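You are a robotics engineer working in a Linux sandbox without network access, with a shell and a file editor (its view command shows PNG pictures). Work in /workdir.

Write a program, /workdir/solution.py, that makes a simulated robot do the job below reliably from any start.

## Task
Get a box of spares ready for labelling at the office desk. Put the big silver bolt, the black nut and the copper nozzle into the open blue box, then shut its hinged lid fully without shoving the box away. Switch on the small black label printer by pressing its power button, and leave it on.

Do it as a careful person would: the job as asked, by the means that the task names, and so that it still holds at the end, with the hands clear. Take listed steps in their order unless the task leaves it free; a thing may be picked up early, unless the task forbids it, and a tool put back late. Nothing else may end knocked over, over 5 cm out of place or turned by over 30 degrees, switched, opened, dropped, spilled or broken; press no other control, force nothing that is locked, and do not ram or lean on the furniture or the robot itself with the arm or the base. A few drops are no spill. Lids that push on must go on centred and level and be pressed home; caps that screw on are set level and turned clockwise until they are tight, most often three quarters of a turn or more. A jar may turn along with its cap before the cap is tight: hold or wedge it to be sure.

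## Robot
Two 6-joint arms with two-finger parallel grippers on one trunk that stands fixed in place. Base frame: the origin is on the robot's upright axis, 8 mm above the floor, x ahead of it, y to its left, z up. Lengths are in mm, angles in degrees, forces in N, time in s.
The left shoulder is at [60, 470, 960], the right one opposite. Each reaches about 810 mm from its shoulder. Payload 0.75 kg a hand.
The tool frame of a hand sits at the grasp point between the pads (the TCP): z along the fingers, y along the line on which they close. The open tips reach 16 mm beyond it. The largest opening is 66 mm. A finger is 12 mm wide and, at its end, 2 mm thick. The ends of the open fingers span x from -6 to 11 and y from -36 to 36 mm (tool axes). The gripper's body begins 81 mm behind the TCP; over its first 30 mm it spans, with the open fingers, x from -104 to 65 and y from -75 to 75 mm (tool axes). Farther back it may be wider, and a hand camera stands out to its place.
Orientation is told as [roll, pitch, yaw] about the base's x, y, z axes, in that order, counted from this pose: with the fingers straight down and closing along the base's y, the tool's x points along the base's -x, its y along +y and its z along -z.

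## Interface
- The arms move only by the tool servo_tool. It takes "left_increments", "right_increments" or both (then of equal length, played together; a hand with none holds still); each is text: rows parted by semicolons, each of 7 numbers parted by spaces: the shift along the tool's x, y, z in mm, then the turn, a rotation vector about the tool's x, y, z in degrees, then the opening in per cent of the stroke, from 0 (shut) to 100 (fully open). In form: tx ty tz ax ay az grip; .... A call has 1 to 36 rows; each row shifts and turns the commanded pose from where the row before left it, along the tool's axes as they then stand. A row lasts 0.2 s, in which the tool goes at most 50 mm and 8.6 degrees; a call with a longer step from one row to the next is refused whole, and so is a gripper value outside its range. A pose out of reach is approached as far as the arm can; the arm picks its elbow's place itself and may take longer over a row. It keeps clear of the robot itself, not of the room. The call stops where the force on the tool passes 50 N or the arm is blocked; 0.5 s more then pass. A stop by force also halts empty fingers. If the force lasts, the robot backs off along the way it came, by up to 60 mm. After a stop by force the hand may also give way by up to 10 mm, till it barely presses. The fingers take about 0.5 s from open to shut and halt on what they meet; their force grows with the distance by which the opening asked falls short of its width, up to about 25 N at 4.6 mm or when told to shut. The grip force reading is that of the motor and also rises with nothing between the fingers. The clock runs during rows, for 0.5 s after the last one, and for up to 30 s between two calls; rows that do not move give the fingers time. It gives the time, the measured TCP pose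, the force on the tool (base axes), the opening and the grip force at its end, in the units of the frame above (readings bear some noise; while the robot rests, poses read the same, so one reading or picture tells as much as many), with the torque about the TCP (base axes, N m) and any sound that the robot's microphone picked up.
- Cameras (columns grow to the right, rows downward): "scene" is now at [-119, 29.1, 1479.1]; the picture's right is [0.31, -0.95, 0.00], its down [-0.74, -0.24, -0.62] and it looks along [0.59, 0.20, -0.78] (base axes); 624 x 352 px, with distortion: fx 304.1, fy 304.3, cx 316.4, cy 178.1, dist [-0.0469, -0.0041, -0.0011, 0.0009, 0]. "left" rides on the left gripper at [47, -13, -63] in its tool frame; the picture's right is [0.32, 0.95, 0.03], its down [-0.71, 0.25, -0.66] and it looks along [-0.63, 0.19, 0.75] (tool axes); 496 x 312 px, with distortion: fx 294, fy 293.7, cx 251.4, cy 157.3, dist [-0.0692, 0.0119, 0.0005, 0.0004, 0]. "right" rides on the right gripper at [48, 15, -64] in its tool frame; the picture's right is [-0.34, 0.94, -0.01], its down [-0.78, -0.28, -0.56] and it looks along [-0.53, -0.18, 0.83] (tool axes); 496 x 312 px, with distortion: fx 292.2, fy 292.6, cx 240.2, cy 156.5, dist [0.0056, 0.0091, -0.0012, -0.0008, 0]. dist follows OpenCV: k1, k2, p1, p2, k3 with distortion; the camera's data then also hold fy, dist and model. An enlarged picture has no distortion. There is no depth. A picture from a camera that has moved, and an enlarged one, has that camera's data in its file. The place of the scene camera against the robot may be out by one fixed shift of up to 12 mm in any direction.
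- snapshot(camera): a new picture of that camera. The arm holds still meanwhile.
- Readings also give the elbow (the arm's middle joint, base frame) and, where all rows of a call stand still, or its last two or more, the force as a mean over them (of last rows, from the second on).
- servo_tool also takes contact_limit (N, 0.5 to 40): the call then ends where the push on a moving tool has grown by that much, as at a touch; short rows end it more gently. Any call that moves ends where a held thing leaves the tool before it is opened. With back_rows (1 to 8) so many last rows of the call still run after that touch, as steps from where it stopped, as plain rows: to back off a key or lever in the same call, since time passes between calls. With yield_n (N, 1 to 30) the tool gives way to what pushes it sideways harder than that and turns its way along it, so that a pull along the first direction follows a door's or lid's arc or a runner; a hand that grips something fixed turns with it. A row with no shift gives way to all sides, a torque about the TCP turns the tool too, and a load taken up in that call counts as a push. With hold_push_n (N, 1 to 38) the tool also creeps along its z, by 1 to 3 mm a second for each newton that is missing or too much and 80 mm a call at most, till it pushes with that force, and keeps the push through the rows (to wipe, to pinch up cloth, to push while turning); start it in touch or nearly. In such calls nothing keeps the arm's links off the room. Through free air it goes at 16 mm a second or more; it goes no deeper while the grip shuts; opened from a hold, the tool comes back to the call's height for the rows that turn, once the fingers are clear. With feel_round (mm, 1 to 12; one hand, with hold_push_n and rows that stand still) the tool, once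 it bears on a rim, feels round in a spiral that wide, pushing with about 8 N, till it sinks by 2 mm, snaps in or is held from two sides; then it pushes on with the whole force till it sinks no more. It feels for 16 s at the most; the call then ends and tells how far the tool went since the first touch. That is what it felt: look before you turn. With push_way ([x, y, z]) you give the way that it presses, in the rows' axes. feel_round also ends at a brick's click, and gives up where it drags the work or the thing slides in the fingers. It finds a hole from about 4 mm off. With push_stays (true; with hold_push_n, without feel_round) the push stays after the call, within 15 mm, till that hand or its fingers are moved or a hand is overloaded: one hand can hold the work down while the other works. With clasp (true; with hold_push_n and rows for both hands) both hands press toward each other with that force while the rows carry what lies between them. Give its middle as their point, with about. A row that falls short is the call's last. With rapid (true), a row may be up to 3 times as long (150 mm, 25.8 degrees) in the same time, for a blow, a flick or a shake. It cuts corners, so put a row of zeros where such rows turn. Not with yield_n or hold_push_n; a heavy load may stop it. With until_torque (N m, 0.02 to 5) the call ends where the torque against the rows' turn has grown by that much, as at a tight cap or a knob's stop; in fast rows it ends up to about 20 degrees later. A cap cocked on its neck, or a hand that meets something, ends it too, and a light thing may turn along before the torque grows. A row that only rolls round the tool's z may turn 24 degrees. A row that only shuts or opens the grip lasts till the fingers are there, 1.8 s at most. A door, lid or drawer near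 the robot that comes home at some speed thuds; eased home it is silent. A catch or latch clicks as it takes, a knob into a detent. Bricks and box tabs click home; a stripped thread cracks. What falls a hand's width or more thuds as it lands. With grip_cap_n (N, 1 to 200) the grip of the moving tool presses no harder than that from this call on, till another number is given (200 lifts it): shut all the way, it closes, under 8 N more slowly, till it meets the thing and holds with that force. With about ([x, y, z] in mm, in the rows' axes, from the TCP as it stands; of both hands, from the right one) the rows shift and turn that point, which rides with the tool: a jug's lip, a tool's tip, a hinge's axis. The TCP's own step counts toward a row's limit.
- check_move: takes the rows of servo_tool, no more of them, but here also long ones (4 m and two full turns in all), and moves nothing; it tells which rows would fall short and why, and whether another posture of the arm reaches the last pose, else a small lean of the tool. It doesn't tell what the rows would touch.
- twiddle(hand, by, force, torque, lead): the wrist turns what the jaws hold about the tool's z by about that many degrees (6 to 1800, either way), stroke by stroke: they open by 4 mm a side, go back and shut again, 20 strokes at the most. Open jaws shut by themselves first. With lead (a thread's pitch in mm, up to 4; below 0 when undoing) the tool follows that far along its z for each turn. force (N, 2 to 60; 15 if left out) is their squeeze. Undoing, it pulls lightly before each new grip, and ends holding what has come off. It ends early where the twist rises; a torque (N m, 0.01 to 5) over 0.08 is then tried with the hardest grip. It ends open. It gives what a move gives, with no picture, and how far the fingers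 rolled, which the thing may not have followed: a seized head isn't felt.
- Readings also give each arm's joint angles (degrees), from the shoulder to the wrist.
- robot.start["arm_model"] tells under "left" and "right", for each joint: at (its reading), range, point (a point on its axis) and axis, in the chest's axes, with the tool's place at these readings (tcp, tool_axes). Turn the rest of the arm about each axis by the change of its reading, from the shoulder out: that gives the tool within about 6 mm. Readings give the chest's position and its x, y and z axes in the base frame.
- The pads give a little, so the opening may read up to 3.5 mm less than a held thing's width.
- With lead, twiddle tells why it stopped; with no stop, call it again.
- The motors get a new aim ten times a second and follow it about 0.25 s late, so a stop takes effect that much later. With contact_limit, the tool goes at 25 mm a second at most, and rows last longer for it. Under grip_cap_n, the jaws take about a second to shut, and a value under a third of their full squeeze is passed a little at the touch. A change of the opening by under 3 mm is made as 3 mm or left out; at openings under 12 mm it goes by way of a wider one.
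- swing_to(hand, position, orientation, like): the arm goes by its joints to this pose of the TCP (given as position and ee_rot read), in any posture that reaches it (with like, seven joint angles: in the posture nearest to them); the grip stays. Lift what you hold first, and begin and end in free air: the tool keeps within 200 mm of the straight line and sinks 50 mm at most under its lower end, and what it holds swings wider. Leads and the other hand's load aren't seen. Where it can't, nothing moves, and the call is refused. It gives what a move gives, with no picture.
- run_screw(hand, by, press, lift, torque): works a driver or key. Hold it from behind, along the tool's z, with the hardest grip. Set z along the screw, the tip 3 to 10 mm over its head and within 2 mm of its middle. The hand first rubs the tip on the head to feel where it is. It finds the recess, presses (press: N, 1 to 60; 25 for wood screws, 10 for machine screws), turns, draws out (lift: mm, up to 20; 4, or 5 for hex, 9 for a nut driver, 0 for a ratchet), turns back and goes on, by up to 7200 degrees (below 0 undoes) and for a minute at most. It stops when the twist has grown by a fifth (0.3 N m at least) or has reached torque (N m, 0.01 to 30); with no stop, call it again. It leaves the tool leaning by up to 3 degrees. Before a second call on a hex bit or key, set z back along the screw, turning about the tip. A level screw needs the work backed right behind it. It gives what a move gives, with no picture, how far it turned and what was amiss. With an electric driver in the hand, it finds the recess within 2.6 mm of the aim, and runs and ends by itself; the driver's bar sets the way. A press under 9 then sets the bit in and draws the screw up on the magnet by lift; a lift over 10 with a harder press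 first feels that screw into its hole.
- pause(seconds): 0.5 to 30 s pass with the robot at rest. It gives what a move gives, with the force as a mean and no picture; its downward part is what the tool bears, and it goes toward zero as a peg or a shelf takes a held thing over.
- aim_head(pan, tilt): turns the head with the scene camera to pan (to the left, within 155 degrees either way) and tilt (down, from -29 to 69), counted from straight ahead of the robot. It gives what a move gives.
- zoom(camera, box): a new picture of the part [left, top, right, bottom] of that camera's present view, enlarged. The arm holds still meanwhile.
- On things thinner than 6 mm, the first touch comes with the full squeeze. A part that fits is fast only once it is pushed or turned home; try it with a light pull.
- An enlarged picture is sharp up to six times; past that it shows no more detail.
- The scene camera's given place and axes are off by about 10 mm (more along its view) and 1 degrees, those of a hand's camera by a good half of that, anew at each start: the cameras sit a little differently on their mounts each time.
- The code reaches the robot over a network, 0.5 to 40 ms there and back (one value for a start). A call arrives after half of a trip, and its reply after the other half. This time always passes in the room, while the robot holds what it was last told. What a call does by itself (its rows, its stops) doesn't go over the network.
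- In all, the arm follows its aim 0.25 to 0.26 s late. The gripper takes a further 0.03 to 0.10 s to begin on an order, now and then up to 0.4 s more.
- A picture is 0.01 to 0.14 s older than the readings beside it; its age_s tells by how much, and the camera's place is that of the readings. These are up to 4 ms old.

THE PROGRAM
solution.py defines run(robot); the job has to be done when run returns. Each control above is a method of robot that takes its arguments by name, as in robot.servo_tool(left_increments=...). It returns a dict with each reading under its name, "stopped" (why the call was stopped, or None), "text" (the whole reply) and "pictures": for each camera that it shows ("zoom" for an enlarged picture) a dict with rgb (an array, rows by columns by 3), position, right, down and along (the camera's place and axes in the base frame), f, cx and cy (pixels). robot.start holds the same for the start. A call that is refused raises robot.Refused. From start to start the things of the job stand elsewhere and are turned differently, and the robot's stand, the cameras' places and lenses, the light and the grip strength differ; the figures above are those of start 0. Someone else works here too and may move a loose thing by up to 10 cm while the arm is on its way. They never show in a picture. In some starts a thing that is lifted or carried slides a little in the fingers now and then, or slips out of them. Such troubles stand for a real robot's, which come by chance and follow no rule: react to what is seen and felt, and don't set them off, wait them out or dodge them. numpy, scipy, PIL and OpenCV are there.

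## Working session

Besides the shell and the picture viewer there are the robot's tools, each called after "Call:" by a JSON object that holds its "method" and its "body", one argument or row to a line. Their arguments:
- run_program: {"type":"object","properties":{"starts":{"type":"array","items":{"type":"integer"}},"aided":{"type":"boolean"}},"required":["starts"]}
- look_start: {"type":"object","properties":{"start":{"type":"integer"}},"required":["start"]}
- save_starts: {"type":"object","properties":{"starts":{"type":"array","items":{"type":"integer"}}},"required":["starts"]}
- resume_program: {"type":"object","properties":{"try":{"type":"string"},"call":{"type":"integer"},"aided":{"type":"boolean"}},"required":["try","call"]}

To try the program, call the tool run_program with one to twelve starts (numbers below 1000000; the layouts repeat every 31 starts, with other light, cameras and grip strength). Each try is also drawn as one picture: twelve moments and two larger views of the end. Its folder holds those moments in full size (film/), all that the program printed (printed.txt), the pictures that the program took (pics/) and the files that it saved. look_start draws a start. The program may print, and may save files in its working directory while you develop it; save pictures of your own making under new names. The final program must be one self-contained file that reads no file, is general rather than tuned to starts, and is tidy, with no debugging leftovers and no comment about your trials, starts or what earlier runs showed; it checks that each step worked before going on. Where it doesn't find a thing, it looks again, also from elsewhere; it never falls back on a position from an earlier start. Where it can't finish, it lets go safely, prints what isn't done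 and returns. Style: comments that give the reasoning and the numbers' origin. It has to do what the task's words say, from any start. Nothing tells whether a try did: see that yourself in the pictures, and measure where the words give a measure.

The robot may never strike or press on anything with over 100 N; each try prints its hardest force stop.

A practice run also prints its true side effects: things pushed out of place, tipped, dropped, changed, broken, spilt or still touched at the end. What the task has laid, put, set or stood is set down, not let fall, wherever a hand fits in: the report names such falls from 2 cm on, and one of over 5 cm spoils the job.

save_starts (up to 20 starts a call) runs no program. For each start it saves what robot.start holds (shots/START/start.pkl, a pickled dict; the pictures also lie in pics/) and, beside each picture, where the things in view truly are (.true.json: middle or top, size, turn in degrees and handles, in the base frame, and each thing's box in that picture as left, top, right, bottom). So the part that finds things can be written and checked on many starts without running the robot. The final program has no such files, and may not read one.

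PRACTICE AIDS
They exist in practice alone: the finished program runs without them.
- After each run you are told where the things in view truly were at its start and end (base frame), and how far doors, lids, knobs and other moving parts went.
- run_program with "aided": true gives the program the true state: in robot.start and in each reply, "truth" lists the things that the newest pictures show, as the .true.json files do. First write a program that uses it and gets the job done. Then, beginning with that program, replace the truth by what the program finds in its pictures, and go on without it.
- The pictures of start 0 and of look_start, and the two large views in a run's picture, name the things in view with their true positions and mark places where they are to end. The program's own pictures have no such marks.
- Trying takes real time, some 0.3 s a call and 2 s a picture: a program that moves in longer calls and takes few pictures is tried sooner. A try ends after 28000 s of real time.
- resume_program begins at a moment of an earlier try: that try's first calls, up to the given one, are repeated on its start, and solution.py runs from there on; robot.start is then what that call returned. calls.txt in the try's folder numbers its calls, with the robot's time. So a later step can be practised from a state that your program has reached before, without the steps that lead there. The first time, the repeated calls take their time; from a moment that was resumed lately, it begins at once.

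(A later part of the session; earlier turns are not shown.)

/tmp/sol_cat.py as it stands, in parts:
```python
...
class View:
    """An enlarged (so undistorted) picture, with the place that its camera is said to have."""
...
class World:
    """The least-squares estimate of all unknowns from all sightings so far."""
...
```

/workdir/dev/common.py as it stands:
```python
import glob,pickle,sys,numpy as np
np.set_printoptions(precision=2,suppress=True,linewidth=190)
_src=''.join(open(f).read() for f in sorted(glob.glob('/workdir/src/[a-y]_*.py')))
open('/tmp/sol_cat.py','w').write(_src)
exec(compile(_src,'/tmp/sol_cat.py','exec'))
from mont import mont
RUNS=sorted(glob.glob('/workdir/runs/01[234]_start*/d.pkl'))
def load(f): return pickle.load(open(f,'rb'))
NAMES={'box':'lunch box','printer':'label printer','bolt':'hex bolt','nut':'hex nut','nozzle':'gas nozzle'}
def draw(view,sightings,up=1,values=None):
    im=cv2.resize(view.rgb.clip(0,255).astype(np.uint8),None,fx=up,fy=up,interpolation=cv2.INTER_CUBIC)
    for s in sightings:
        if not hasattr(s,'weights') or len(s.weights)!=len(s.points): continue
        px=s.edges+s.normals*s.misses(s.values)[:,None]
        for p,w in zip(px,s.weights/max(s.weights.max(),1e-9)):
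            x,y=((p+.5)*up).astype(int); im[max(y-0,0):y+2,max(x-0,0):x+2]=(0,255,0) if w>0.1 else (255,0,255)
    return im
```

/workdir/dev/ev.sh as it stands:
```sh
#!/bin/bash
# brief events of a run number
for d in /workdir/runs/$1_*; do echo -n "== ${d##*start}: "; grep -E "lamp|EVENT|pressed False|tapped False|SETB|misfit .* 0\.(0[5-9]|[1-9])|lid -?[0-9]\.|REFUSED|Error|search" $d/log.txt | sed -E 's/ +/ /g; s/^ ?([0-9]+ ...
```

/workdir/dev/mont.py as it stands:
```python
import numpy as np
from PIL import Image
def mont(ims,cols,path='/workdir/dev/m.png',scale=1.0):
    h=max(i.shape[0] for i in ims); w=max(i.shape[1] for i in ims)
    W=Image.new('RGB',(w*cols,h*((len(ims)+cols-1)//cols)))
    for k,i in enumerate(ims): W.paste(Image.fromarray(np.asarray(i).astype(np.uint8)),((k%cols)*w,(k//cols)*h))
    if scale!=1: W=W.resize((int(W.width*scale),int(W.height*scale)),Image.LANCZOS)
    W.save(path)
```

Call:
{"method": "run_program", "body": {
  "starts": [3,5,24,8,9,10,11,12,13,14],
  "aided": true
}}

```text
start 3: the program ran to its end; ended at 372 s after 222 calls; force stops 0; side effects: none; picture: runs/022_start3/film.png
truly, at the start (base frame, mm): hex bolt middle [454.0, -10.0, 772.0], turned -62.0 degrees; lunch box middle [597.0, 156.0, 775.0], turned -166.0 degrees; hex nut middle [303.0, 218.0, 763.0], turned 168.0 degrees; gas nozzle middle [513.0, -53.0, 784.0], turned -133.0 degrees; lunch box lid middle [624.0, 54.0, 859.0], turned to 105.0 degrees (shut 0.0, open 105.0); label printer power button middle [738.0, -244.0, 838.0], slid to -0.0 (shut 0.0, open 2.0); delivery note middle [255.0, 386.0, 756.0], its own corners [[127.0, 387.0, 755.0], [211.0, 266.0, 755.0], [383.0, 386.0, 755.0], [299.0, 507.0, 755.0]],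 100% lying open
truly, at the end (base frame, mm): hex bolt middle [603.0, 142.0, 775.0], turned -1.0 degrees; lunch box middle [597.0, 156.0, 775.0], turned -166.0 degrees; gas nozzle middle [532.0, 156.0, 788.0], turned -149.0 degrees; lunch box lid middle [597.0, 159.0, 819.0], turned to -0.0 degrees (shut 0.0, open 105.0); label printer power button middle [743.0, -241.0, 838.0], slid to -0.0 (shut 0.0, open 2.0)
truly, parts that move: lunch box lid turns from 0 (shut) to 105 (open) degrees: 105 at the start, -0 to 105 on the way, -0 at the end; label printer power button slides from 0 (shut) to 2 (open) mm: -0 at the start, -0 to -0 on the way, -0 at the end
Setback: the fingers did not get the bolt
Setback: the nozzle is not in the box yet

start 5: the program ran to its end; ended at 307 s after 182 calls; force stops 0; side effects: none; picture: runs/022_start5/film.png
truly, at the start (base frame, mm): hex bolt middle [470.0, -16.0, 771.0], turned 133.0 degrees; lunch box middle [462.0, 229.0, 777.0], turned 122.0 degrees; hex nut middle [424.0, 61.0, 764.0], turned 81.0 degrees; gas nozzle middle [517.0, 80.0, 788.0], turned -38.0 degrees; lunch box lid middle [372.0, 172.0, 861.0], turned to 105.0 degrees (shut 0.0, open 105.0); label printer power button middle [667.0, -161.0, 839.0], slid to -0.0 (shut 0.0, open 2.0); delivery note middle [212.0, 371.0, 757.0], its own corners [[85.0, 355.0, 756.0], [184.0, 246.0, 756.0], [339.0, 387.0, 756.0], [240.0, 496.0, 756.0]], 100% lying open
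truly, at the end (base frame, mm): hex bolt middle [453.0, 222.0, 774.0], turned 106.0 degrees; lunch box middle [463.0, 230.0, 777.0], turned 122.0 degrees; hex nut middle [506.0, 213.0, 768.0], turned 107.0 degrees; gas nozzle middle [444.0, 289.0, 771.0], turned 114.0 degrees; lunch box lid middle [465.0, 231.0, 820.0], turned to -0.0 degrees (shut 0.0, open 105.0); label printer power button middle [674.0, -161.0, 839.0], slid to -0.0 (shut 0.0, open 2.0)
truly, parts that move: lunch box lid turns from 0 (shut) to 105 (open) degrees: 105 at the start, -0 to 105 on the way, -0 at the end; label printer power button slides from 0 (shut) to 2 (open) mm: -0 at the start, -0 to -0 on the way, -0 at the end

start 24: the program ran to its end; ended at 386 s after 232 calls; force stops 0; side effects: none; picture: runs/022_start24/film.png
truly, at the start (base frame, mm): hex bolt middle [509.0, -119.0, 764.0], turned -132.0 degrees; lunch box middle [591.0, 53.0, 770.0], turned -63.0 degrees; hex nut middle [304.0, 124.0, 756.0], turned 177.0 degrees; gas nozzle middle [580.0, -201.0, 780.0], turned -122.0 degrees; lunch box lid middle [694.0, 105.0, 861.0], turned to 105.0 degrees (shut 0.0, open 105.0); label printer power button middle [711.0, -237.0, 831.0], slid to -0.0 (shut 0.0, open 2.0); delivery note middle [308.0, 289.0, 749.0], its own corners [[180.0, 288.0, 748.0], [266.0, 168.0, 748.0], [436.0, 291.0, 748.0], [350.0, 411.0, 748.0]], 100% lying open
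truly, at the end (base frame, mm): lunch box middle [592.0, 52.0, 770.0], turned -63.0 degrees; hex nut middle [540.0, 74.0, 761.0], turned 132.0 degrees; gas nozzle middle [594.0, 7.0, 784.0], turned -161.0 degrees; lunch box lid middle [589.0, 51.0, 817.0], turned to -0.0 degrees (shut 0.0, open 105.0); label printer power button middle [714.0, -237.0, 831.0], slid to -0.0 (shut 0.0, open 2.0)
truly, parts that move: lunch box lid turns from 0 (shut) to 105 (open) degrees: 105 at the start, -0 to 105 on the way, -0 at the end; label printer power button slides from 0 (shut) to 2 (open) mm: -0 at the start, -0 to -0 on the way, -0 at the end
Setback: the bolt is not in the box yet

start 8: the program did not end by itself; ended at 177 s after 113 calls; force stops 0; side effects: none; picture: runs/022_start8/film.png
truly, at the start (base frame, mm): hex bolt middle [523.0, 539.0, 776.0], turned 14.0 degrees; lunch box middle [621.0, 679.0, 780.0], turned -106.0 degrees; hex nut middle [390.0, 666.0, 767.0], turned 149.0 degrees; gas nozzle middle [597.0, 483.0, 791.0], turned 83.0 degrees; lunch box lid middle [723.0, 649.0, 864.0], turned to 105.0 degrees (shut 0.0, open 105.0); label printer power button middle [640.0, 310.0, 842.0], slid to -0.0 (shut 0.0, open 2.0)
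truly, at the end (base frame, mm): hex bolt middle [636.0, 674.0, 779.0], turned 58.0 degrees; lunch box middle [621.0, 679.0, 780.0], turned -106.0 degrees; hex nut middle [618.0, 721.0, 771.0], turned 103.0 degrees; gas nozzle middle [498.0, 560.0, 791.0], turned 99.0 degrees; lunch box lid middle [723.0, 649.0, 864.0], turned to 105.0 degrees (shut 0.0, open 105.0); label printer power button middle [640.0, 310.0, 842.0], slid to -0.0 (shut 0.0, open 2.0); label printer middle [723.0, 354.0, 824.0], turned -84.0 degrees; delivery note middle [307.0, 910.0, 760.0], its own corners [[179.0, 919.0, 759.0], [255.0, 793.0, 759.0], [435.0, 901.0, 759.0], [359.0, 1028.0, 759.0]], 100% lying open; shop drawing middle [870.0, 789.0, 760.0], its own corners [[1049.0, 755.0, 759.0], [842.0, 968.0, 759.0], [691.0, 822.0, 759.0], [898.0, 609.0, 759.0]], 100% lying open
truly, parts that move: lunch box lid turns from 0 (shut) to 105 (open) degrees: 105 at the start, 105 to 105 on the way, 105 at the end; label printer power button slides from 0 (shut) to 2 (open) mm: -0 at the start, -0 to -0 on the way, -0 at the end
Setback: the nozzle is not in the box yet

start 9: the program ran to its end; ended at 1153 s after 698 calls; force stops 15, the hardest at 58 N; side effects: none; picture: runs/022_start9/film.png
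truly, at the start (base frame, mm): hex bolt middle [321.0, 137.0, 759.0], turned -138.0 degrees; lunch box middle [395.0, 248.0, 764.0], turned 155.0 degrees; hex nut middle [376.0, 84.0, 751.0], turned 27.0 degrees; gas nozzle middle [477.0, 57.0, 773.0], turned 178.0 degrees; lunch box lid middle [349.0, 152.0, 848.0], turned to 105.0 degrees (shut 0.0, open 105.0); label printer power button middle [630.0, -145.0, 827.0], slid to -0.0 (shut 0.0, open 2.0); stack of paper middle [415.0, 563.0, 755.0], turned -128.0 degrees; label printer middle [698.0, -79.0, 808.0], turned -68.0 degrees; delivery note middle [147.0, 405.0, 744.0], its own corners [[20.0, 386.0, 744.0], [122.0, 279.0, 744.0], [274.0, 424.0, 744.0], [172.0, 531.0, 744.0]], 100% lying open; shop drawing middle [723.0, 409.0, 744.0], its own corners [[905.0, 415.0, 744.0], [657.0, 578.0, 744.0], [541.0, 403.0, 744.0], [790.0, 240.0, 744.0]], 100% lying open
truly, at the end (base frame, mm): hex bolt middle [312.0, 137.0, 759.0], turned -108.0 degrees; lunch box middle [382.0, 245.0, 764.0], turned 151.0 degrees; hex nut middle [383.0, 85.0, 751.0], turned 60.0 degrees; gas nozzle middle [544.0, 86.0, 773.0], turned 156.0 degrees; lunch box lid middle [384.0, 247.0, 807.0], turned to -0.0 degrees (shut 0.0, open 105.0); label printer middle [698.0, -79.0, 808.0], turned -68.0 degrees
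truly, parts that move: lunch box lid turns from 0 (shut) to 105 (open) degrees: 105 at the start, -0 to 105 on the way, -0 at the end; label printer power button slides from 0 (shut) to 2 (open) mm: -0 at the start, -0 to -0 on the way, -0 at the end
Setback: something is in the way of the bolt
Setback: something is in the way of the bolt
Setback: something is in the way of the bolt
Setback: the bolt is not in the box yet
Setback: something is in the way of the bolt
Setback: something is in the way of the bolt
Setback: something is in the way of the bolt
Setback: the bolt is not in the box yet
Setback: something is in the way of the bolt
Setback: something is in the way of the bolt
Setback: something is in the way of the bolt
Setback: the bolt is not in the box yet
Setback: something is in the way of the bolt
Setback: something is in the way of the bolt
Setback: something is in the way of the bolt
Setback: the bolt is not in the box yet
Setback: something is in the way of the bolt
Setback: something is in the way of the bolt
Setback: something is in the way of the bolt
Setback: the bolt is not in the box yet
Setback: the box is not where it was
Setback: there is no way to put the nut into the box
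Setback: there is no way to put the nut into the box
Setback: the nut is not in the box yet
Setback: the nut is not in the box yet
Setback: the nut is not in the box yet
Setback: the nut is not in the box yet
Setback: the nut is not in the box yet
Setback: the nozzle is not in the box yet
Setback: the nozzle is not in the box yet
Setback: the nozzle is not in the box yet
Setback: the nozzle is not in the box yet
Setback: the nozzle is not in the box yet
Setback: the printer's lamp is dark
Setback: the printer is not where it was
Setback: the printer is not where it was

start 10: the program ran to its end; ended at 249 s after 171 calls; force stops 0; side effects: none; picture: runs/022_start10/film.png
truly, at the start (base frame, mm): hex bolt middle [423.0, -86.0, 757.0], turned 18.0 degrees; lunch box middle [571.0, -267.0, 764.0], turned -43.0 degrees; hex nut middle [544.0, -27.0, 750.0], turned 160.0 degrees; gas nozzle middle [400.0, -195.0, 773.0], turned 144.0 degrees; lunch box lid middle [651.0, -181.0, 856.0], turned to 105.0 degrees (shut 0.0, open 105.0); label printer power button middle [454.0, -396.0, 825.0], slid to -0.0 (shut 0.0, open 2.0); delivery note middle [546.0, 142.0, 742.0], its own corners [[454.0, 231.0, 742.0], [431.0, 85.0, 742.0], [638.0, 53.0, 742.0], [661.0, 199.0, 742.0]], 100% lying open
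truly, at the end (base frame, mm): hex bolt middle [623.0, -270.0, 761.0], turned -27.0 degrees; lunch box middle [571.0, -267.0, 764.0], turned -43.0 degrees; hex nut middle [552.0, -227.0, 754.0], turned 110.0 degrees; gas nozzle middle [587.0, -309.0, 778.0], turned 140.0 degrees; lunch box lid middle [569.0, -269.0, 812.0], turned to -0.0 degrees (shut 0.0, open 105.0); label printer power button middle [451.0, -397.0, 825.0], slid to -0.0 (shut 0.0, open 2.0)
truly, parts that move: lunch box lid turns from 0 (shut) to 105 (open) degrees: 105 at the start, -0 to 105 on the way, -0 at the end; label printer power button slides from 0 (shut) to 2 (open) mm: -0 at the start, -0 to -0 on the way, -0 at the end

start 11: the program ran to its end; ended at 329 s after 232 calls; force stops 1, the hardest at 65 N; side effects: none; picture: runs/022_start11/film.png
truly, at the start (base frame, mm): hex bolt middle [446.0, 4.0, 770.0], turned -58.0 degrees; lunch box middle [651.0, 184.0, 776.0], turned -44.0 degrees; hex nut middle [382.0, 182.0, 762.0], turned 108.0 degrees; gas nozzle middle [569.0, 61.0, 785.0], turned 83.0 degrees; lunch box lid middle [732.0, 268.0, 869.0], turned to 105.0 degrees (shut 0.0, open 105.0); label printer power button middle [728.0, -176.0, 837.0], slid to -0.0 (shut 0.0, open 2.0); delivery note middle [317.0, 295.0, 754.0], its own corners [[190.0, 276.0, 754.0], [293.0, 169.0, 754.0], [444.0, 315.0, 754.0], [342.0, 421.0, 754.0]], 100% lying open
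truly, at the end (base frame, mm): hex bolt middle [642.0, 167.0, 774.0], turned -19.0 degrees; lunch box middle [650.0, 183.0, 776.0], turned -44.0 degrees; hex nut middle [640.0, 231.0, 766.0], turned 122.0 degrees; gas nozzle middle [587.0, 221.0, 789.0], turned 86.0 degrees; lunch box lid middle [648.0, 181.0, 824.0], turned to -0.0 degrees (shut 0.0, open 105.0); label printer power button middle [730.0, -176.0, 837.0], slid to -0.0 (shut 0.0, open 2.0)
truly, parts that move: lunch box lid turns from 0 (shut) to 105 (open) degrees: 105 at the start, -0 to 105 on the way, -0 at the end; label printer power button slides from 0 (shut) to 2 (open) mm: -0 at the start, -0 to -0 on the way, -0 at the end

start 12: the program ran to its end; ended at 469 s after 364 calls; force stops 0; side effects: none; picture: runs/022_start12/film.png
truly, at the start (base frame, mm): hex bolt middle [343.0, -102.0, 770.0], turned -2.0 degrees; lunch box middle [590.0, -220.0, 778.0], turned 102.0 degrees; hex nut middle [450.0, 8.0, 763.0], turned 100.0 degrees; gas nozzle middle [344.0, -253.0, 785.0], turned 141.0 degrees; lunch box lid middle [479.0, -244.0, 867.0], turned to 105.0 degrees (shut 0.0, open 105.0); label printer power button middle [416.0, -430.0, 839.0], slid to -0.0 (shut 0.0, open 2.0); delivery note middle [419.0, 131.0, 757.0], its own corners [[318.0, 212.0, 756.0], [309.0, 64.0, 756.0], [519.0, 51.0, 756.0], [528.0, 199.0, 756.0]], 100% lying open; label printer middle [445.0, -520.0, 821.0], turned 176.0 degrees
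truly, at the end (base frame, mm): hex bolt middle [600.0, -256.0, 774.0], turned 60.0 degrees; lunch box middle [574.0, -224.0, 778.0], turned 103.0 degrees; hex nut middle [578.0, -183.0, 767.0], turned 63.0 degrees; gas nozzle middle [559.0, -229.0, 789.0], turned -176.0 degrees; lunch box lid middle [576.0, -223.0, 827.0], turned to 2.6 degrees (shut 0.0, open 105.0); label printer power button middle [414.0, -433.0, 839.0], slid to -0.0 (shut 0.0, open 2.0)
truly, parts that move: lunch box lid turns from 0 (shut) to 105 (open) degrees: 105 at the start, 1.8 to 105 on the way, 2.6 at the end; label printer power button slides from 0 (shut) to 2 (open) mm: -0 at the start, -0 to -0 on the way, -0 at the end
Setback: the bolt has slipped out
Setback: something is in the way of the nozzle
Setback: something is in the way of the nozzle
Setback: something is in the way of the nozzle
Setback: the nozzle is not in the box yet
Setback: the lid is not latched
Setback: the lid is not latched
Setback: the lid is not latched

start 13: the program ran to its end; ended at 441 s after 242 calls; force stops 0; side effects: none; picture: runs/022_start13/film.png
truly, at the start (base frame, mm): hex bolt middle [411.0, 21.0, 772.0], turned 0.0 degrees; lunch box middle [612.0, 186.0, 778.0], turned 48.0 degrees; hex nut middle [301.0, 180.0, 764.0], turned 51.0 degrees; gas nozzle middle [535.0, -42.0, 786.0], turned 81.0 degrees; lunch box lid middle [525.0, 264.0, 871.0], turned to 105.0 degrees (shut 0.0, open 105.0); label printer power button middle [666.0, -179.0, 839.0], slid to -0.0 (shut 0.0, open 2.0); delivery note middle [248.0, 394.0, 756.0], its own corners [[120.0, 395.0, 756.0], [204.0, 274.0, 756.0], [376.0, 393.0, 756.0], [292.0, 515.0, 756.0]], 100% lying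 open
truly, at the end (base frame, mm): hex bolt middle [411.0, 21.0, 772.0], turned 0.0 degrees; lunch box middle [612.0, 186.0, 778.0], turned 48.0 degrees; hex nut middle [606.0, 136.0, 768.0], turned -17.0 degrees; gas nozzle middle [651.0, 197.0, 771.0], turned -105.0 degrees; lunch box lid middle [525.0, 264.0, 871.0], turned to 105.0 degrees (shut 0.0, open 105.0); label printer power button middle [671.0, -180.0, 839.0], slid to -0.0 (shut 0.0, open 2.0)
truly, parts that move: lunch box lid turns from 0 (shut) to 105 (open) degrees: 105 at the start, 105 to 105 on the way, 105 at the end; label printer power button slides from 0 (shut) to 2 (open) mm: -0 at the start, -0 to -0 on the way, -0 at the end
Setback: the bolt is not where it was
Setback: the bolt is not where it was
Setback: the bolt is not where it was
Setback: the bolt is not where it was
Setback: the bolt is not where it was
Setback: the nut has been moved
Setback: the fingers did not get the nut
Setback: the nut has been moved

start 14: the program ran to its end; ended at 301 s after 196 calls; force stops 0; side effects: none; picture: runs/022_start14/film.png
truly, at the start (base frame, mm): hex bolt middle [374.0, 71.0, 764.0], turned 99.0 degrees; lunch box middle [570.0, 199.0, 769.0], turned 37.0 degrees; hex nut middle [275.0, 232.0, 757.0], turned 53.0 degrees; gas nozzle middle [480.0, -37.0, 777.0], turned 151.0 degrees; lunch box lid middle [507.0, 284.0, 853.0], turned to 105.0 degrees (shut 0.0, open 105.0); label printer power button middle [684.0, -113.0, 832.0], slid to -0.0 (shut 0.0, open 2.0)
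truly, at the end (base frame, mm): hex bolt middle [532.0, 176.0, 768.0], turned 166.0 degrees; lunch box middle [567.0, 204.0, 769.0], turned 38.0 degrees; hex nut middle [617.0, 199.0, 761.0], turned 49.0 degrees; gas nozzle middle [618.0, 243.0, 781.0], turned -127.0 degrees; lunch box lid middle [569.0, 202.0, 812.0], turned to -0.0 degrees (shut 0.0, open 105.0); label printer power button middle [690.0, -110.0, 832.0], slid to -0.0 (shut 0.0, open 2.0)
truly, parts that move: lunch box lid turns from 0 (shut) to 105 (open) degrees: 105 at the start, -0 to 105 on the way, -0 at the end; label printer power button slides from 0 (shut) to 2 (open) mm: -0 at the start, -0 to -0 on the way, -0 at the end
```

```bash
cd /workdir && dev/ev.sh 022
```

```text
== 10: 135 lid 2.7/2.7;147 click;153 lid 0.2/0.2;157 lamp False 0.00;163 click;168 lamp True 0.44;
== 11: 81 stopped in row 1 (left hand): the force on the tool passed its limit at 65 N (the readings are from after the stop); ;152 lid 3.2/3.2;179 click;183 lid 0.9/0.9;212 lamp False -0.00;223 click;228 lamp True 0.40;
== 12: 41 stopped in row 6 (right hand): the held thing left the tool; the commanded pose is now the measured one None;41 ! follow the bolt has slipped out;44 search bolt ;137 ! put something is in the way of the nozzle;148 ! put something is in the way of the nozzle;157 ! put something is in the way of the nozzle;167 ! pack the nozzle is not in the box yet;227 lid 2.8/2.8;256 pressed False;262 lid 2.8/2.8;262 ! shut_lid the lid is not latched;291 pressed False;297 lid 2.8/2.8;297 ! shut_lid the lid is not latched;326 pressed False;332 lid 2.7/2.7;332 ! shut_lid the lid is not latched;342 lamp False -0.01;353 click;360 lamp True 0.48;
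== 13: 34 ! inspect the bolt is not where it was;49 ! inspect the bolt is not where it was;50 search bolt ;66 ! inspect the bolt is not where it was;67 search bolt ;84 ! inspect the bolt is not where it was;85 search bolt ;101 ! inspect the bolt is not where it was;106 ! inspect the nut has been moved;118 ! pick the fingers did not get the nut;133 ! last_look the nut has been moved;227 lamp False 0.00;234 click;239 lamp True 0.23;
== 14: 126 lid 3.1/3.1;148 click;155 lid 0.6/0.6;163 lid 0.5/0.5;178 lamp False -0.00;186 click;193 lamp True 0.24;
== 24: 53 ! pack the bolt is not in the box yet;180 lid 3.0/3.0;196 click;200 lid 0.8/0.8;212 lamp False -0.00;223 click;229 lamp True 0.31;
== 3: 41 ! pick the fingers did not get the bolt;124 ! pack the nozzle is not in the box yet;159 lid 3.4/3.4;180 click;187 lid 0.1/0.1;197 lid -0.7/-0.0;200 lid -0.7/-0.4;207 lamp False 0.01;213 click;219 lamp True 0.28;
== 5: 122 lid 3.3/3.3;139 click;146 lid 0.3/0.3;169 lamp False -0.01;175 click;179 lamp True 0.38;
== 8: 15 search bolt ;113 ! pack the nozzle is not in the box yet;
== 9: 40 click;45 misfit scene 0.057;46 stopped in row 7 (left hand): the force on the tool passed its limit at 54 N (the readings are from after the stop); ;47 ! put something is in the way of the bolt;53 misfit scene 0.051;54 stopped in row 5 (left hand): the force on the tool passed its limit at 55 N (the readings are from after the stop); ;55 ! put something is in the way of the bolt;59 misfit scene 0.053;60 stopped in row 6 (left hand): the force on the tool passed its limit at 58 N (the readings are from after the stop); ;61 ! put something is in the way of the bolt;72 ! pack the bolt is not in the box yet;73 search bolt ;101 misfit scene 0.064;102 stopped in row 6 (left hand): the force on the tool passed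 its limit at 56 N (the readings are from after the stop);;103 ! put something is in the way of the bolt;110 misfit scene 0.071;111 stopped in row 6 (left hand): the force on the tool passed its limit at 55 N (the readings are from after the stop);;112 ! put something is in the way of the bolt;119 misfit scene 0.071;120 stopped in row 6 (left hand): the force on the tool passed its limit at 55 N (the readings are from after the stop);;121 ! put something is in the way of the bolt;130 ! pack the bolt is not in the box yet;132 search bolt ;164 misfit scene 0.070;165 stopped in row 7 (left hand): the force on the tool passed its limit at 57 N (the readings are from after the stop);;166 ! put something is in the way of the bolt;173 misfit scene 0.071;174 stopped in row 6 (left hand): the force on the tool passed its limit at 57 N (the readings are from after the stop);;175 ! put something is in the way of the bolt;182 misfit scene 0.075;183 stopped in row 5 (left hand): the force on the tool passed its limit at 53 N (the readings are from after the stop);;184 ! put something is in the way of the bolt;195 ! pack the bolt is not in the box yet;196 search bolt ;225 misfit scene 0.077;226 stopped in row 6 (left hand): the force on the tool passed its limit at 58 N (the readings are from after the stop);;227 ! put something is in the way of the bolt;234 misfit scene 0.079;235 stopped in row 6 (left hand): the force on the tool passed its limit at 57 N (the readings are from after the stop);;236 ! put something is in the way of the bolt;243 misfit scene 0.078;244 stopped in row 6 (left hand): the force on the tool passed its limit at 53 N (the readings are from after the stop);;245 ! put something is in the way of the bolt;253 ! pack the bolt is not in the box yet;273 misfit scene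 0.067;274 stopped in row 6 (left hand): the force on the tool passed its limit at 54 N (the readings are from after the stop);;275 ! put something is in the way of the bolt;282 misfit scene 0.067;283 stopped in row 5 (left hand): the force on the tool passed its limit at 52 N (the readings are from after the stop);;284 ! put something is in the way of the bolt;291 misfit scene 0.065;292 stopped in row 6 (left hand): the force on the tool passed its limit at 54 N (the readings are from after the stop);;293 ! put something is in the way of the bolt;300 ! pack the bolt is not in the box yet;320 misfit left 0.221;320 misfit scene 0.069;330 ! inspect the box is not where it was;332 lid 0.2/0.2;332 ! put there is no way to put the nut into the box;332 ! put there is no way to put the nut into the box;341 ! pack the nut is not in the box yet;342 search nut ;374 ! pack the nut is not in the box yet;397 ! pack the nut is not in the box yet;423 ! pack the nut is not in the box yet;446 ! pack the nut is not in the box yet;471 ! pack the nozzle is not in the box yet;498 ! pack the nozzle is not in the box yet;523 ! pack the nozzle is not in the box yet;546 ! pack the nozzle is not in the box yet;572 ! pack the nozzle is not in the box yet;600 lamp False 0.00;627 tapped False;633 lamp False 0.00;633 ! switch_on the printer's lamp is dark;638 lamp False 0.00;670 tapped False;681 ! inspect the printer is not where it was;693 ! inspect the printer is not where it was;
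```

```bash
cd /workdir && f(){ awk -v a=$2 -v b=$3 '$1>=a && $1<=b' runs/022_start$1/log.txt | sed -E 's/ +/ /g' | cut -c1-175; }; echo == 8; f 8 90 113; tail -3 runs/022_start8/calls.txt | cut -c1-200; ls runs/022_start8; echo == 9; f 9 28 46; echo == 11; f 11 74 84
```

```text
== 8
 92 138 plan left c2+1 tilt 0/0 up [ 499. 567. -0. -170. 0.]
 92 138 inspect left nozzle 
 97 147 + nozzle up L v1.00 m0.92 w0.89 d0.96 c0.80 z0.6 [597 490 763 184] s1.055 tied err [-0.4 7.4 3.8]
 97 147 plan left c9+68 tilt 40/37 lying [631. 618. 3. 34. 0.]
 97 147 plan left c-0+1 tilt 0/0 up [ 499. 567. -0. -160. 0.]
 97 147 pick nozzle
100 160 last_look nozzle
100 160 + nozzle up L v1.00 m0.91 w0.87 d0.91 c0.89 z0.6 [597 490 763 182] s1.056 tied err [-0.5 7.4 3.8]
102 163 reach True [598.9 489.7 802.4] off [ 0.8 -0.5 -0.6] F [-24.5 -2.2 2.1]
103 164 grip left 20.4
104 166 put nozzle
108 170 misfit left 0.000
108 170 misfit scene 0.000
111 174 reach True [501.5 566.9 803.4] off [ 0.6 0.2 -0.3] F [4.2 3.2 4.4]
113 177 SETBACK in pack the nozzle is not in the box yet
113 177 pack nozzle
113 177 plan left c8+68 tilt 40/37 lying [631. 618. 3. 34. 0.]
111 173.6 s servo_tool
112 174.7 s servo_tool
113 176.7 s servo_tool
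calls.txt
film
film.png
log.txt
pics
printed.txt
solution.py
== 9
 28 52 ? box L v1.00 m0.96 w0.92 d0.40 c0.88 z0.6 [391.2 241.9 154.5] |
 28 52 + box L v1.00 m0.96 w0.92 d0.40 c0.88 z0.6 [392 244 745 154] lid 104.6/105.1 s0.951 tied err [-2.8 -3.9 1.6]
 30 59 + bolt L v0.90 m0.81 w0.76 d0.88 c0.56 z0.5 [318 133 744 42] s1.000 tied err [-2.6 -3.7 1.4]
 30 59 plan left c30+9 tilt 41/32 lying [399. 258. 3. 137. 0.]
 30 59 pick bolt
 34 63 last_look bolt
 34 63 + bolt L v0.89 m0.81 w0.77 d0.88 c0.55 z0.3 [318 133 744 42] s0.999 tied err [-2.8 -3.6 1.4]
 37 67 reach True [310.8 122.9 765.2] off [ 0.1 0.5 -0.6] F [-0.4 0.9 -8. ]
 38 68 grip left 20.0
 38 68 TRUTH lunch box [395.0, 248.0, 764.0] -> [389.0, 242.0, 764.0] yaw 156.0 tilt 0 
 38 68 TRUTH lunch box lid [349.0, 152.0, 848.0] -> [390.0, 243.0, 810.0] yaw None tilt None 2.6
 39 70 put bolt
 39 70 TRUTH lunch box lid [390.0, 243.0, 810.0] -> [390.0, 244.0, 807.0] yaw None tilt None -0.0
 40 77 EVENT servo_tool None click
 45 80 misfit left 0.006
 45 80 misfit scene 0.057
 46 82 EVENT servo_tool stopped in row 7 (left hand): the force on the tool passed its limit at 54 N (the readings are from after the stop); the commanded pose is now the meas
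 46 82 reach False [407.9 251. 778.6] off [10.2 -5.7 55. ] F [-1.7 1.9 3.5]
== 11
 76 111 last_look nut
 76 111 + nut up L v1.00 m0.92 w0.88 d0.97 c0.66 z0.5 [381 183 753 18] s1.038 tied err [-1.4 1.1 -0.7]
 80 115 reach True [378.9 181.3 772.3] off [ 3.6 -1. -2.1] F [-17.2 21.4 31. ]
 81 116 EVENT servo_tool stopped in row 1 (left hand): the force on the tool passed its limit at 65 N (the readings are from after the stop); the commanded pose is now the mea
 81 116 grip left 28.8
 82 118 put nut
```

```bash
cd /workdir && cat runs/022_start8/printed.txt; free -m | head -2; cat > dev/st.py <<'EOF'
from common import *
def state(run):
    d=sorted(glob.glob(f'/workdir/runs/*{run}' if '_' in run else f'/workdir/runs/*_start{run}'))[-1]; D=load(d+'/state.pkl'); D['dir']=d; return D
def calls(D,a,b,hand):
    for i in range(a,b+1):
        n,k,r=D['calls'][i-1]
        if r and n!='zoom':
            rows=np.array([[float(x) for x in row.split()] for row in k.get(hand+'_increments','0 0 0 0 0 0 0').split(';')])
            print(i,n[:5],r['time_s'],len(rows),rows[:,:6].sum(0).round(),'q',np.delete(r[hand+'_joint angles'],2),'p',r[hand+'_position'],'F',r[hand+'_contact_force'],'w',r[hand+'_grip_width'],r.get('heard',''))
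def rebuild(D):
    w=World()
    for k,v in D['world'].items(): setattr(w,k,np.float64(v))
    P=dict(zip([int(l.split()[0]) for l in open(D['dir']+'/calls.txt') if 'zoom' in l],sorted(glob.glob(D['dir']+'/pics/*_zoom.png'),key=lambda p:int(p.split('/')[-1].split('_')[0]))))
    def view(no):
        d=[v for v in D['views'] if v['no']==no][0]
        v=View(d['camera'],{**D['calls'][no-1][2]['pictures']['zoom'],'rgb':cv2.imread(P[no])[...,::-1]},d['readings'])
        v.unknowns,v.screens,v.T=d['unknowns'],d['screens'],d['T']; v.unhidden=np.unpackbits(d['unhidden'])[:v.unhidden.size].reshape(v.unhidden.shape); return v
    return w,view
if __name__=='__main__': calls(state(sys.argv[1]),int(sys.argv[2]),int(sys.argv[3]),sys.argv[4])
EOF
cd dev; python st.py 9 31 41 left; python st.py 11 74 82 left; python show.py 3 9:30,34,45 11:76 13:30..34
```

```text
Setback: the nozzle is not in the box yet
               total        used        free      shared  buff/cache   available
Mem:            3983         286        3760          13         121        3697
31 servo 60.9 2 [0. 0. 0. 0. 0. 0.] q [ 68.2  55.9  56.5 -29.6 104.1 -34.4] p [315.5, 87.4, 827.2] F [-3.3, 7.6, 3.7] w 38.0 
32 servo 62.2 4 [ 4. -6. -4. -3. -6. 20.] q [ 68.5  51.   66.7 -28.2  95.1 -52. ] p [308.3, 96.2, 815.8] F [8.5, -22.1, -7.6] w 38.0 
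33 servo 62.9 1 [-10.  -1.  18.   2.   2.   1.] q [ 68.5  51.1  66.7 -28.5  95.  -52.1] p [309.2, 96.1, 815.7] F [-2.3, 4.1, 4.2] w 38.0 
35 servo 65.6 10 [-14.   1.  56.   0.  -0.  -0.] q [ 66.7  53.2  73.2 -29.3  86.7 -49.6] p [317.1, 119.5, 767.3] F [0.4, -3.2, 4.8] w 38.0 
36 servo 66.3 1 [-0. -1.  1.  0.  0.  0.] q [ 66.7  53.6  73.4 -29.3  86.8 -49.6] p [316.4, 122.1, 764.2] F [-3.3, 8.5, 5.0] w 38.0 
37 servo 67.0 1 [ 10.   5. -21.  -2.  -2.  -2.] q [ 66.7  53.6  73.1 -29.3  87.1 -49.4] p [316.5, 121.5, 765.3] F [-0.4, 0.9, -8.0] w 38.0 
38 servo 68.2 2 [0. 0. 0. 0. 0. 0.] q [ 66.7  53.3  73.  -29.3  87.1 -49.3] p [316.9, 119.9, 767.8] F [1.9, -5.6, -2.2] w 20.0 
39 servo 70.1 7 [ 12.  -3. -55.   0.  -0.   0.] q [ 68.6  51.7  67.1 -28.1  94.8 -52.1] p [306.2, 98.4, 808.8] F [1.5, -0.7, -12.4] w 20.0 
40 servo 77.4 25 [ 21. 176.   4.  39. -16. -66.] q [ 32.   45.1  69.4  -0.1  97.1 -16.2] p [418.7, 246.4, 835.5] F [9.7, -9.3, 16.0] w 20.0 click
41 servo 78.3 1 [-1.  4.  5.  0.  0. -0.] q [ 31.7  44.9  69.8   0.4  96.7 -16.7] p [419.2, 247.0, 835.0] F [10.6, -13.4, 23.3] w 20.0 
74 servo 110.1 1 [ -1.   5. -17.  -2.  -0.  -0.] q [ 41.6  26.3 102.8   1.1  47.7 -89.9] p [380.2, 181.4, 814.6] F [8.0, -8.5, -6.7] w 49.6 
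75 servo 110.8 1 [-1.  0. -0. -0. -0. -0.] q [ 41.6  26.1 102.8   1.6  47.6 -90.3] p [379.7, 180.4, 815.4] F [6.2, -5.9, -8.3] w 49.6 
77 servo 112.9 7 [ 3. -5. 72.  2.  0. -0.] q [ 41.4  31.8 103.4   1.5  40.7 -90.2] p [383.3, 180.0, 771.3] F [-23.4, 21.5, 29.2] w 51.8 
78 servo 113.6 1 [-3. -3.  3.  1. -0.  0.] q [ 41.5  31.9 103.3   1.3  40.9 -90. ] p [383.2, 180.0, 771.2] F [-20.3, 22.6, 31.8] w 51.6 
79 servo 114.4 1 [-2. -0.  0.  0. -0.  0.] q [ 41.5  32.  103.    1.4  41.3 -90.4] p [383.2, 179.8, 771.1] F [-20.3, 22.3, 32.6] w 51.6 
80 servo 115.1 1 [-1. -0.  0.  0. -0. -0.] q [ 41.5  32.  103.    1.4  41.3 -90.4] p [383.2, 179.8, 771.1] F [-17.2, 21.4, 31.0] w 51.6 
81 servo 116.0 2 [0. 0. 0. 0. 0. 0.] q [ 41.6  32.2 102.9   1.4  42.7 -89.9] p [378.9, 182.6, 770.1] F [-2.8, 0.8, 1.8] w 28.8 
82 servo 118.1 8 [ -7.  16. -78.  -0.  -1.   1.] q [ 41.5  26.5  97.9   2.7  55.2 -91.1] p [381.2, 175.2, 832.8] F [-1.3, 0.5, -10.2] w 28.8 
```

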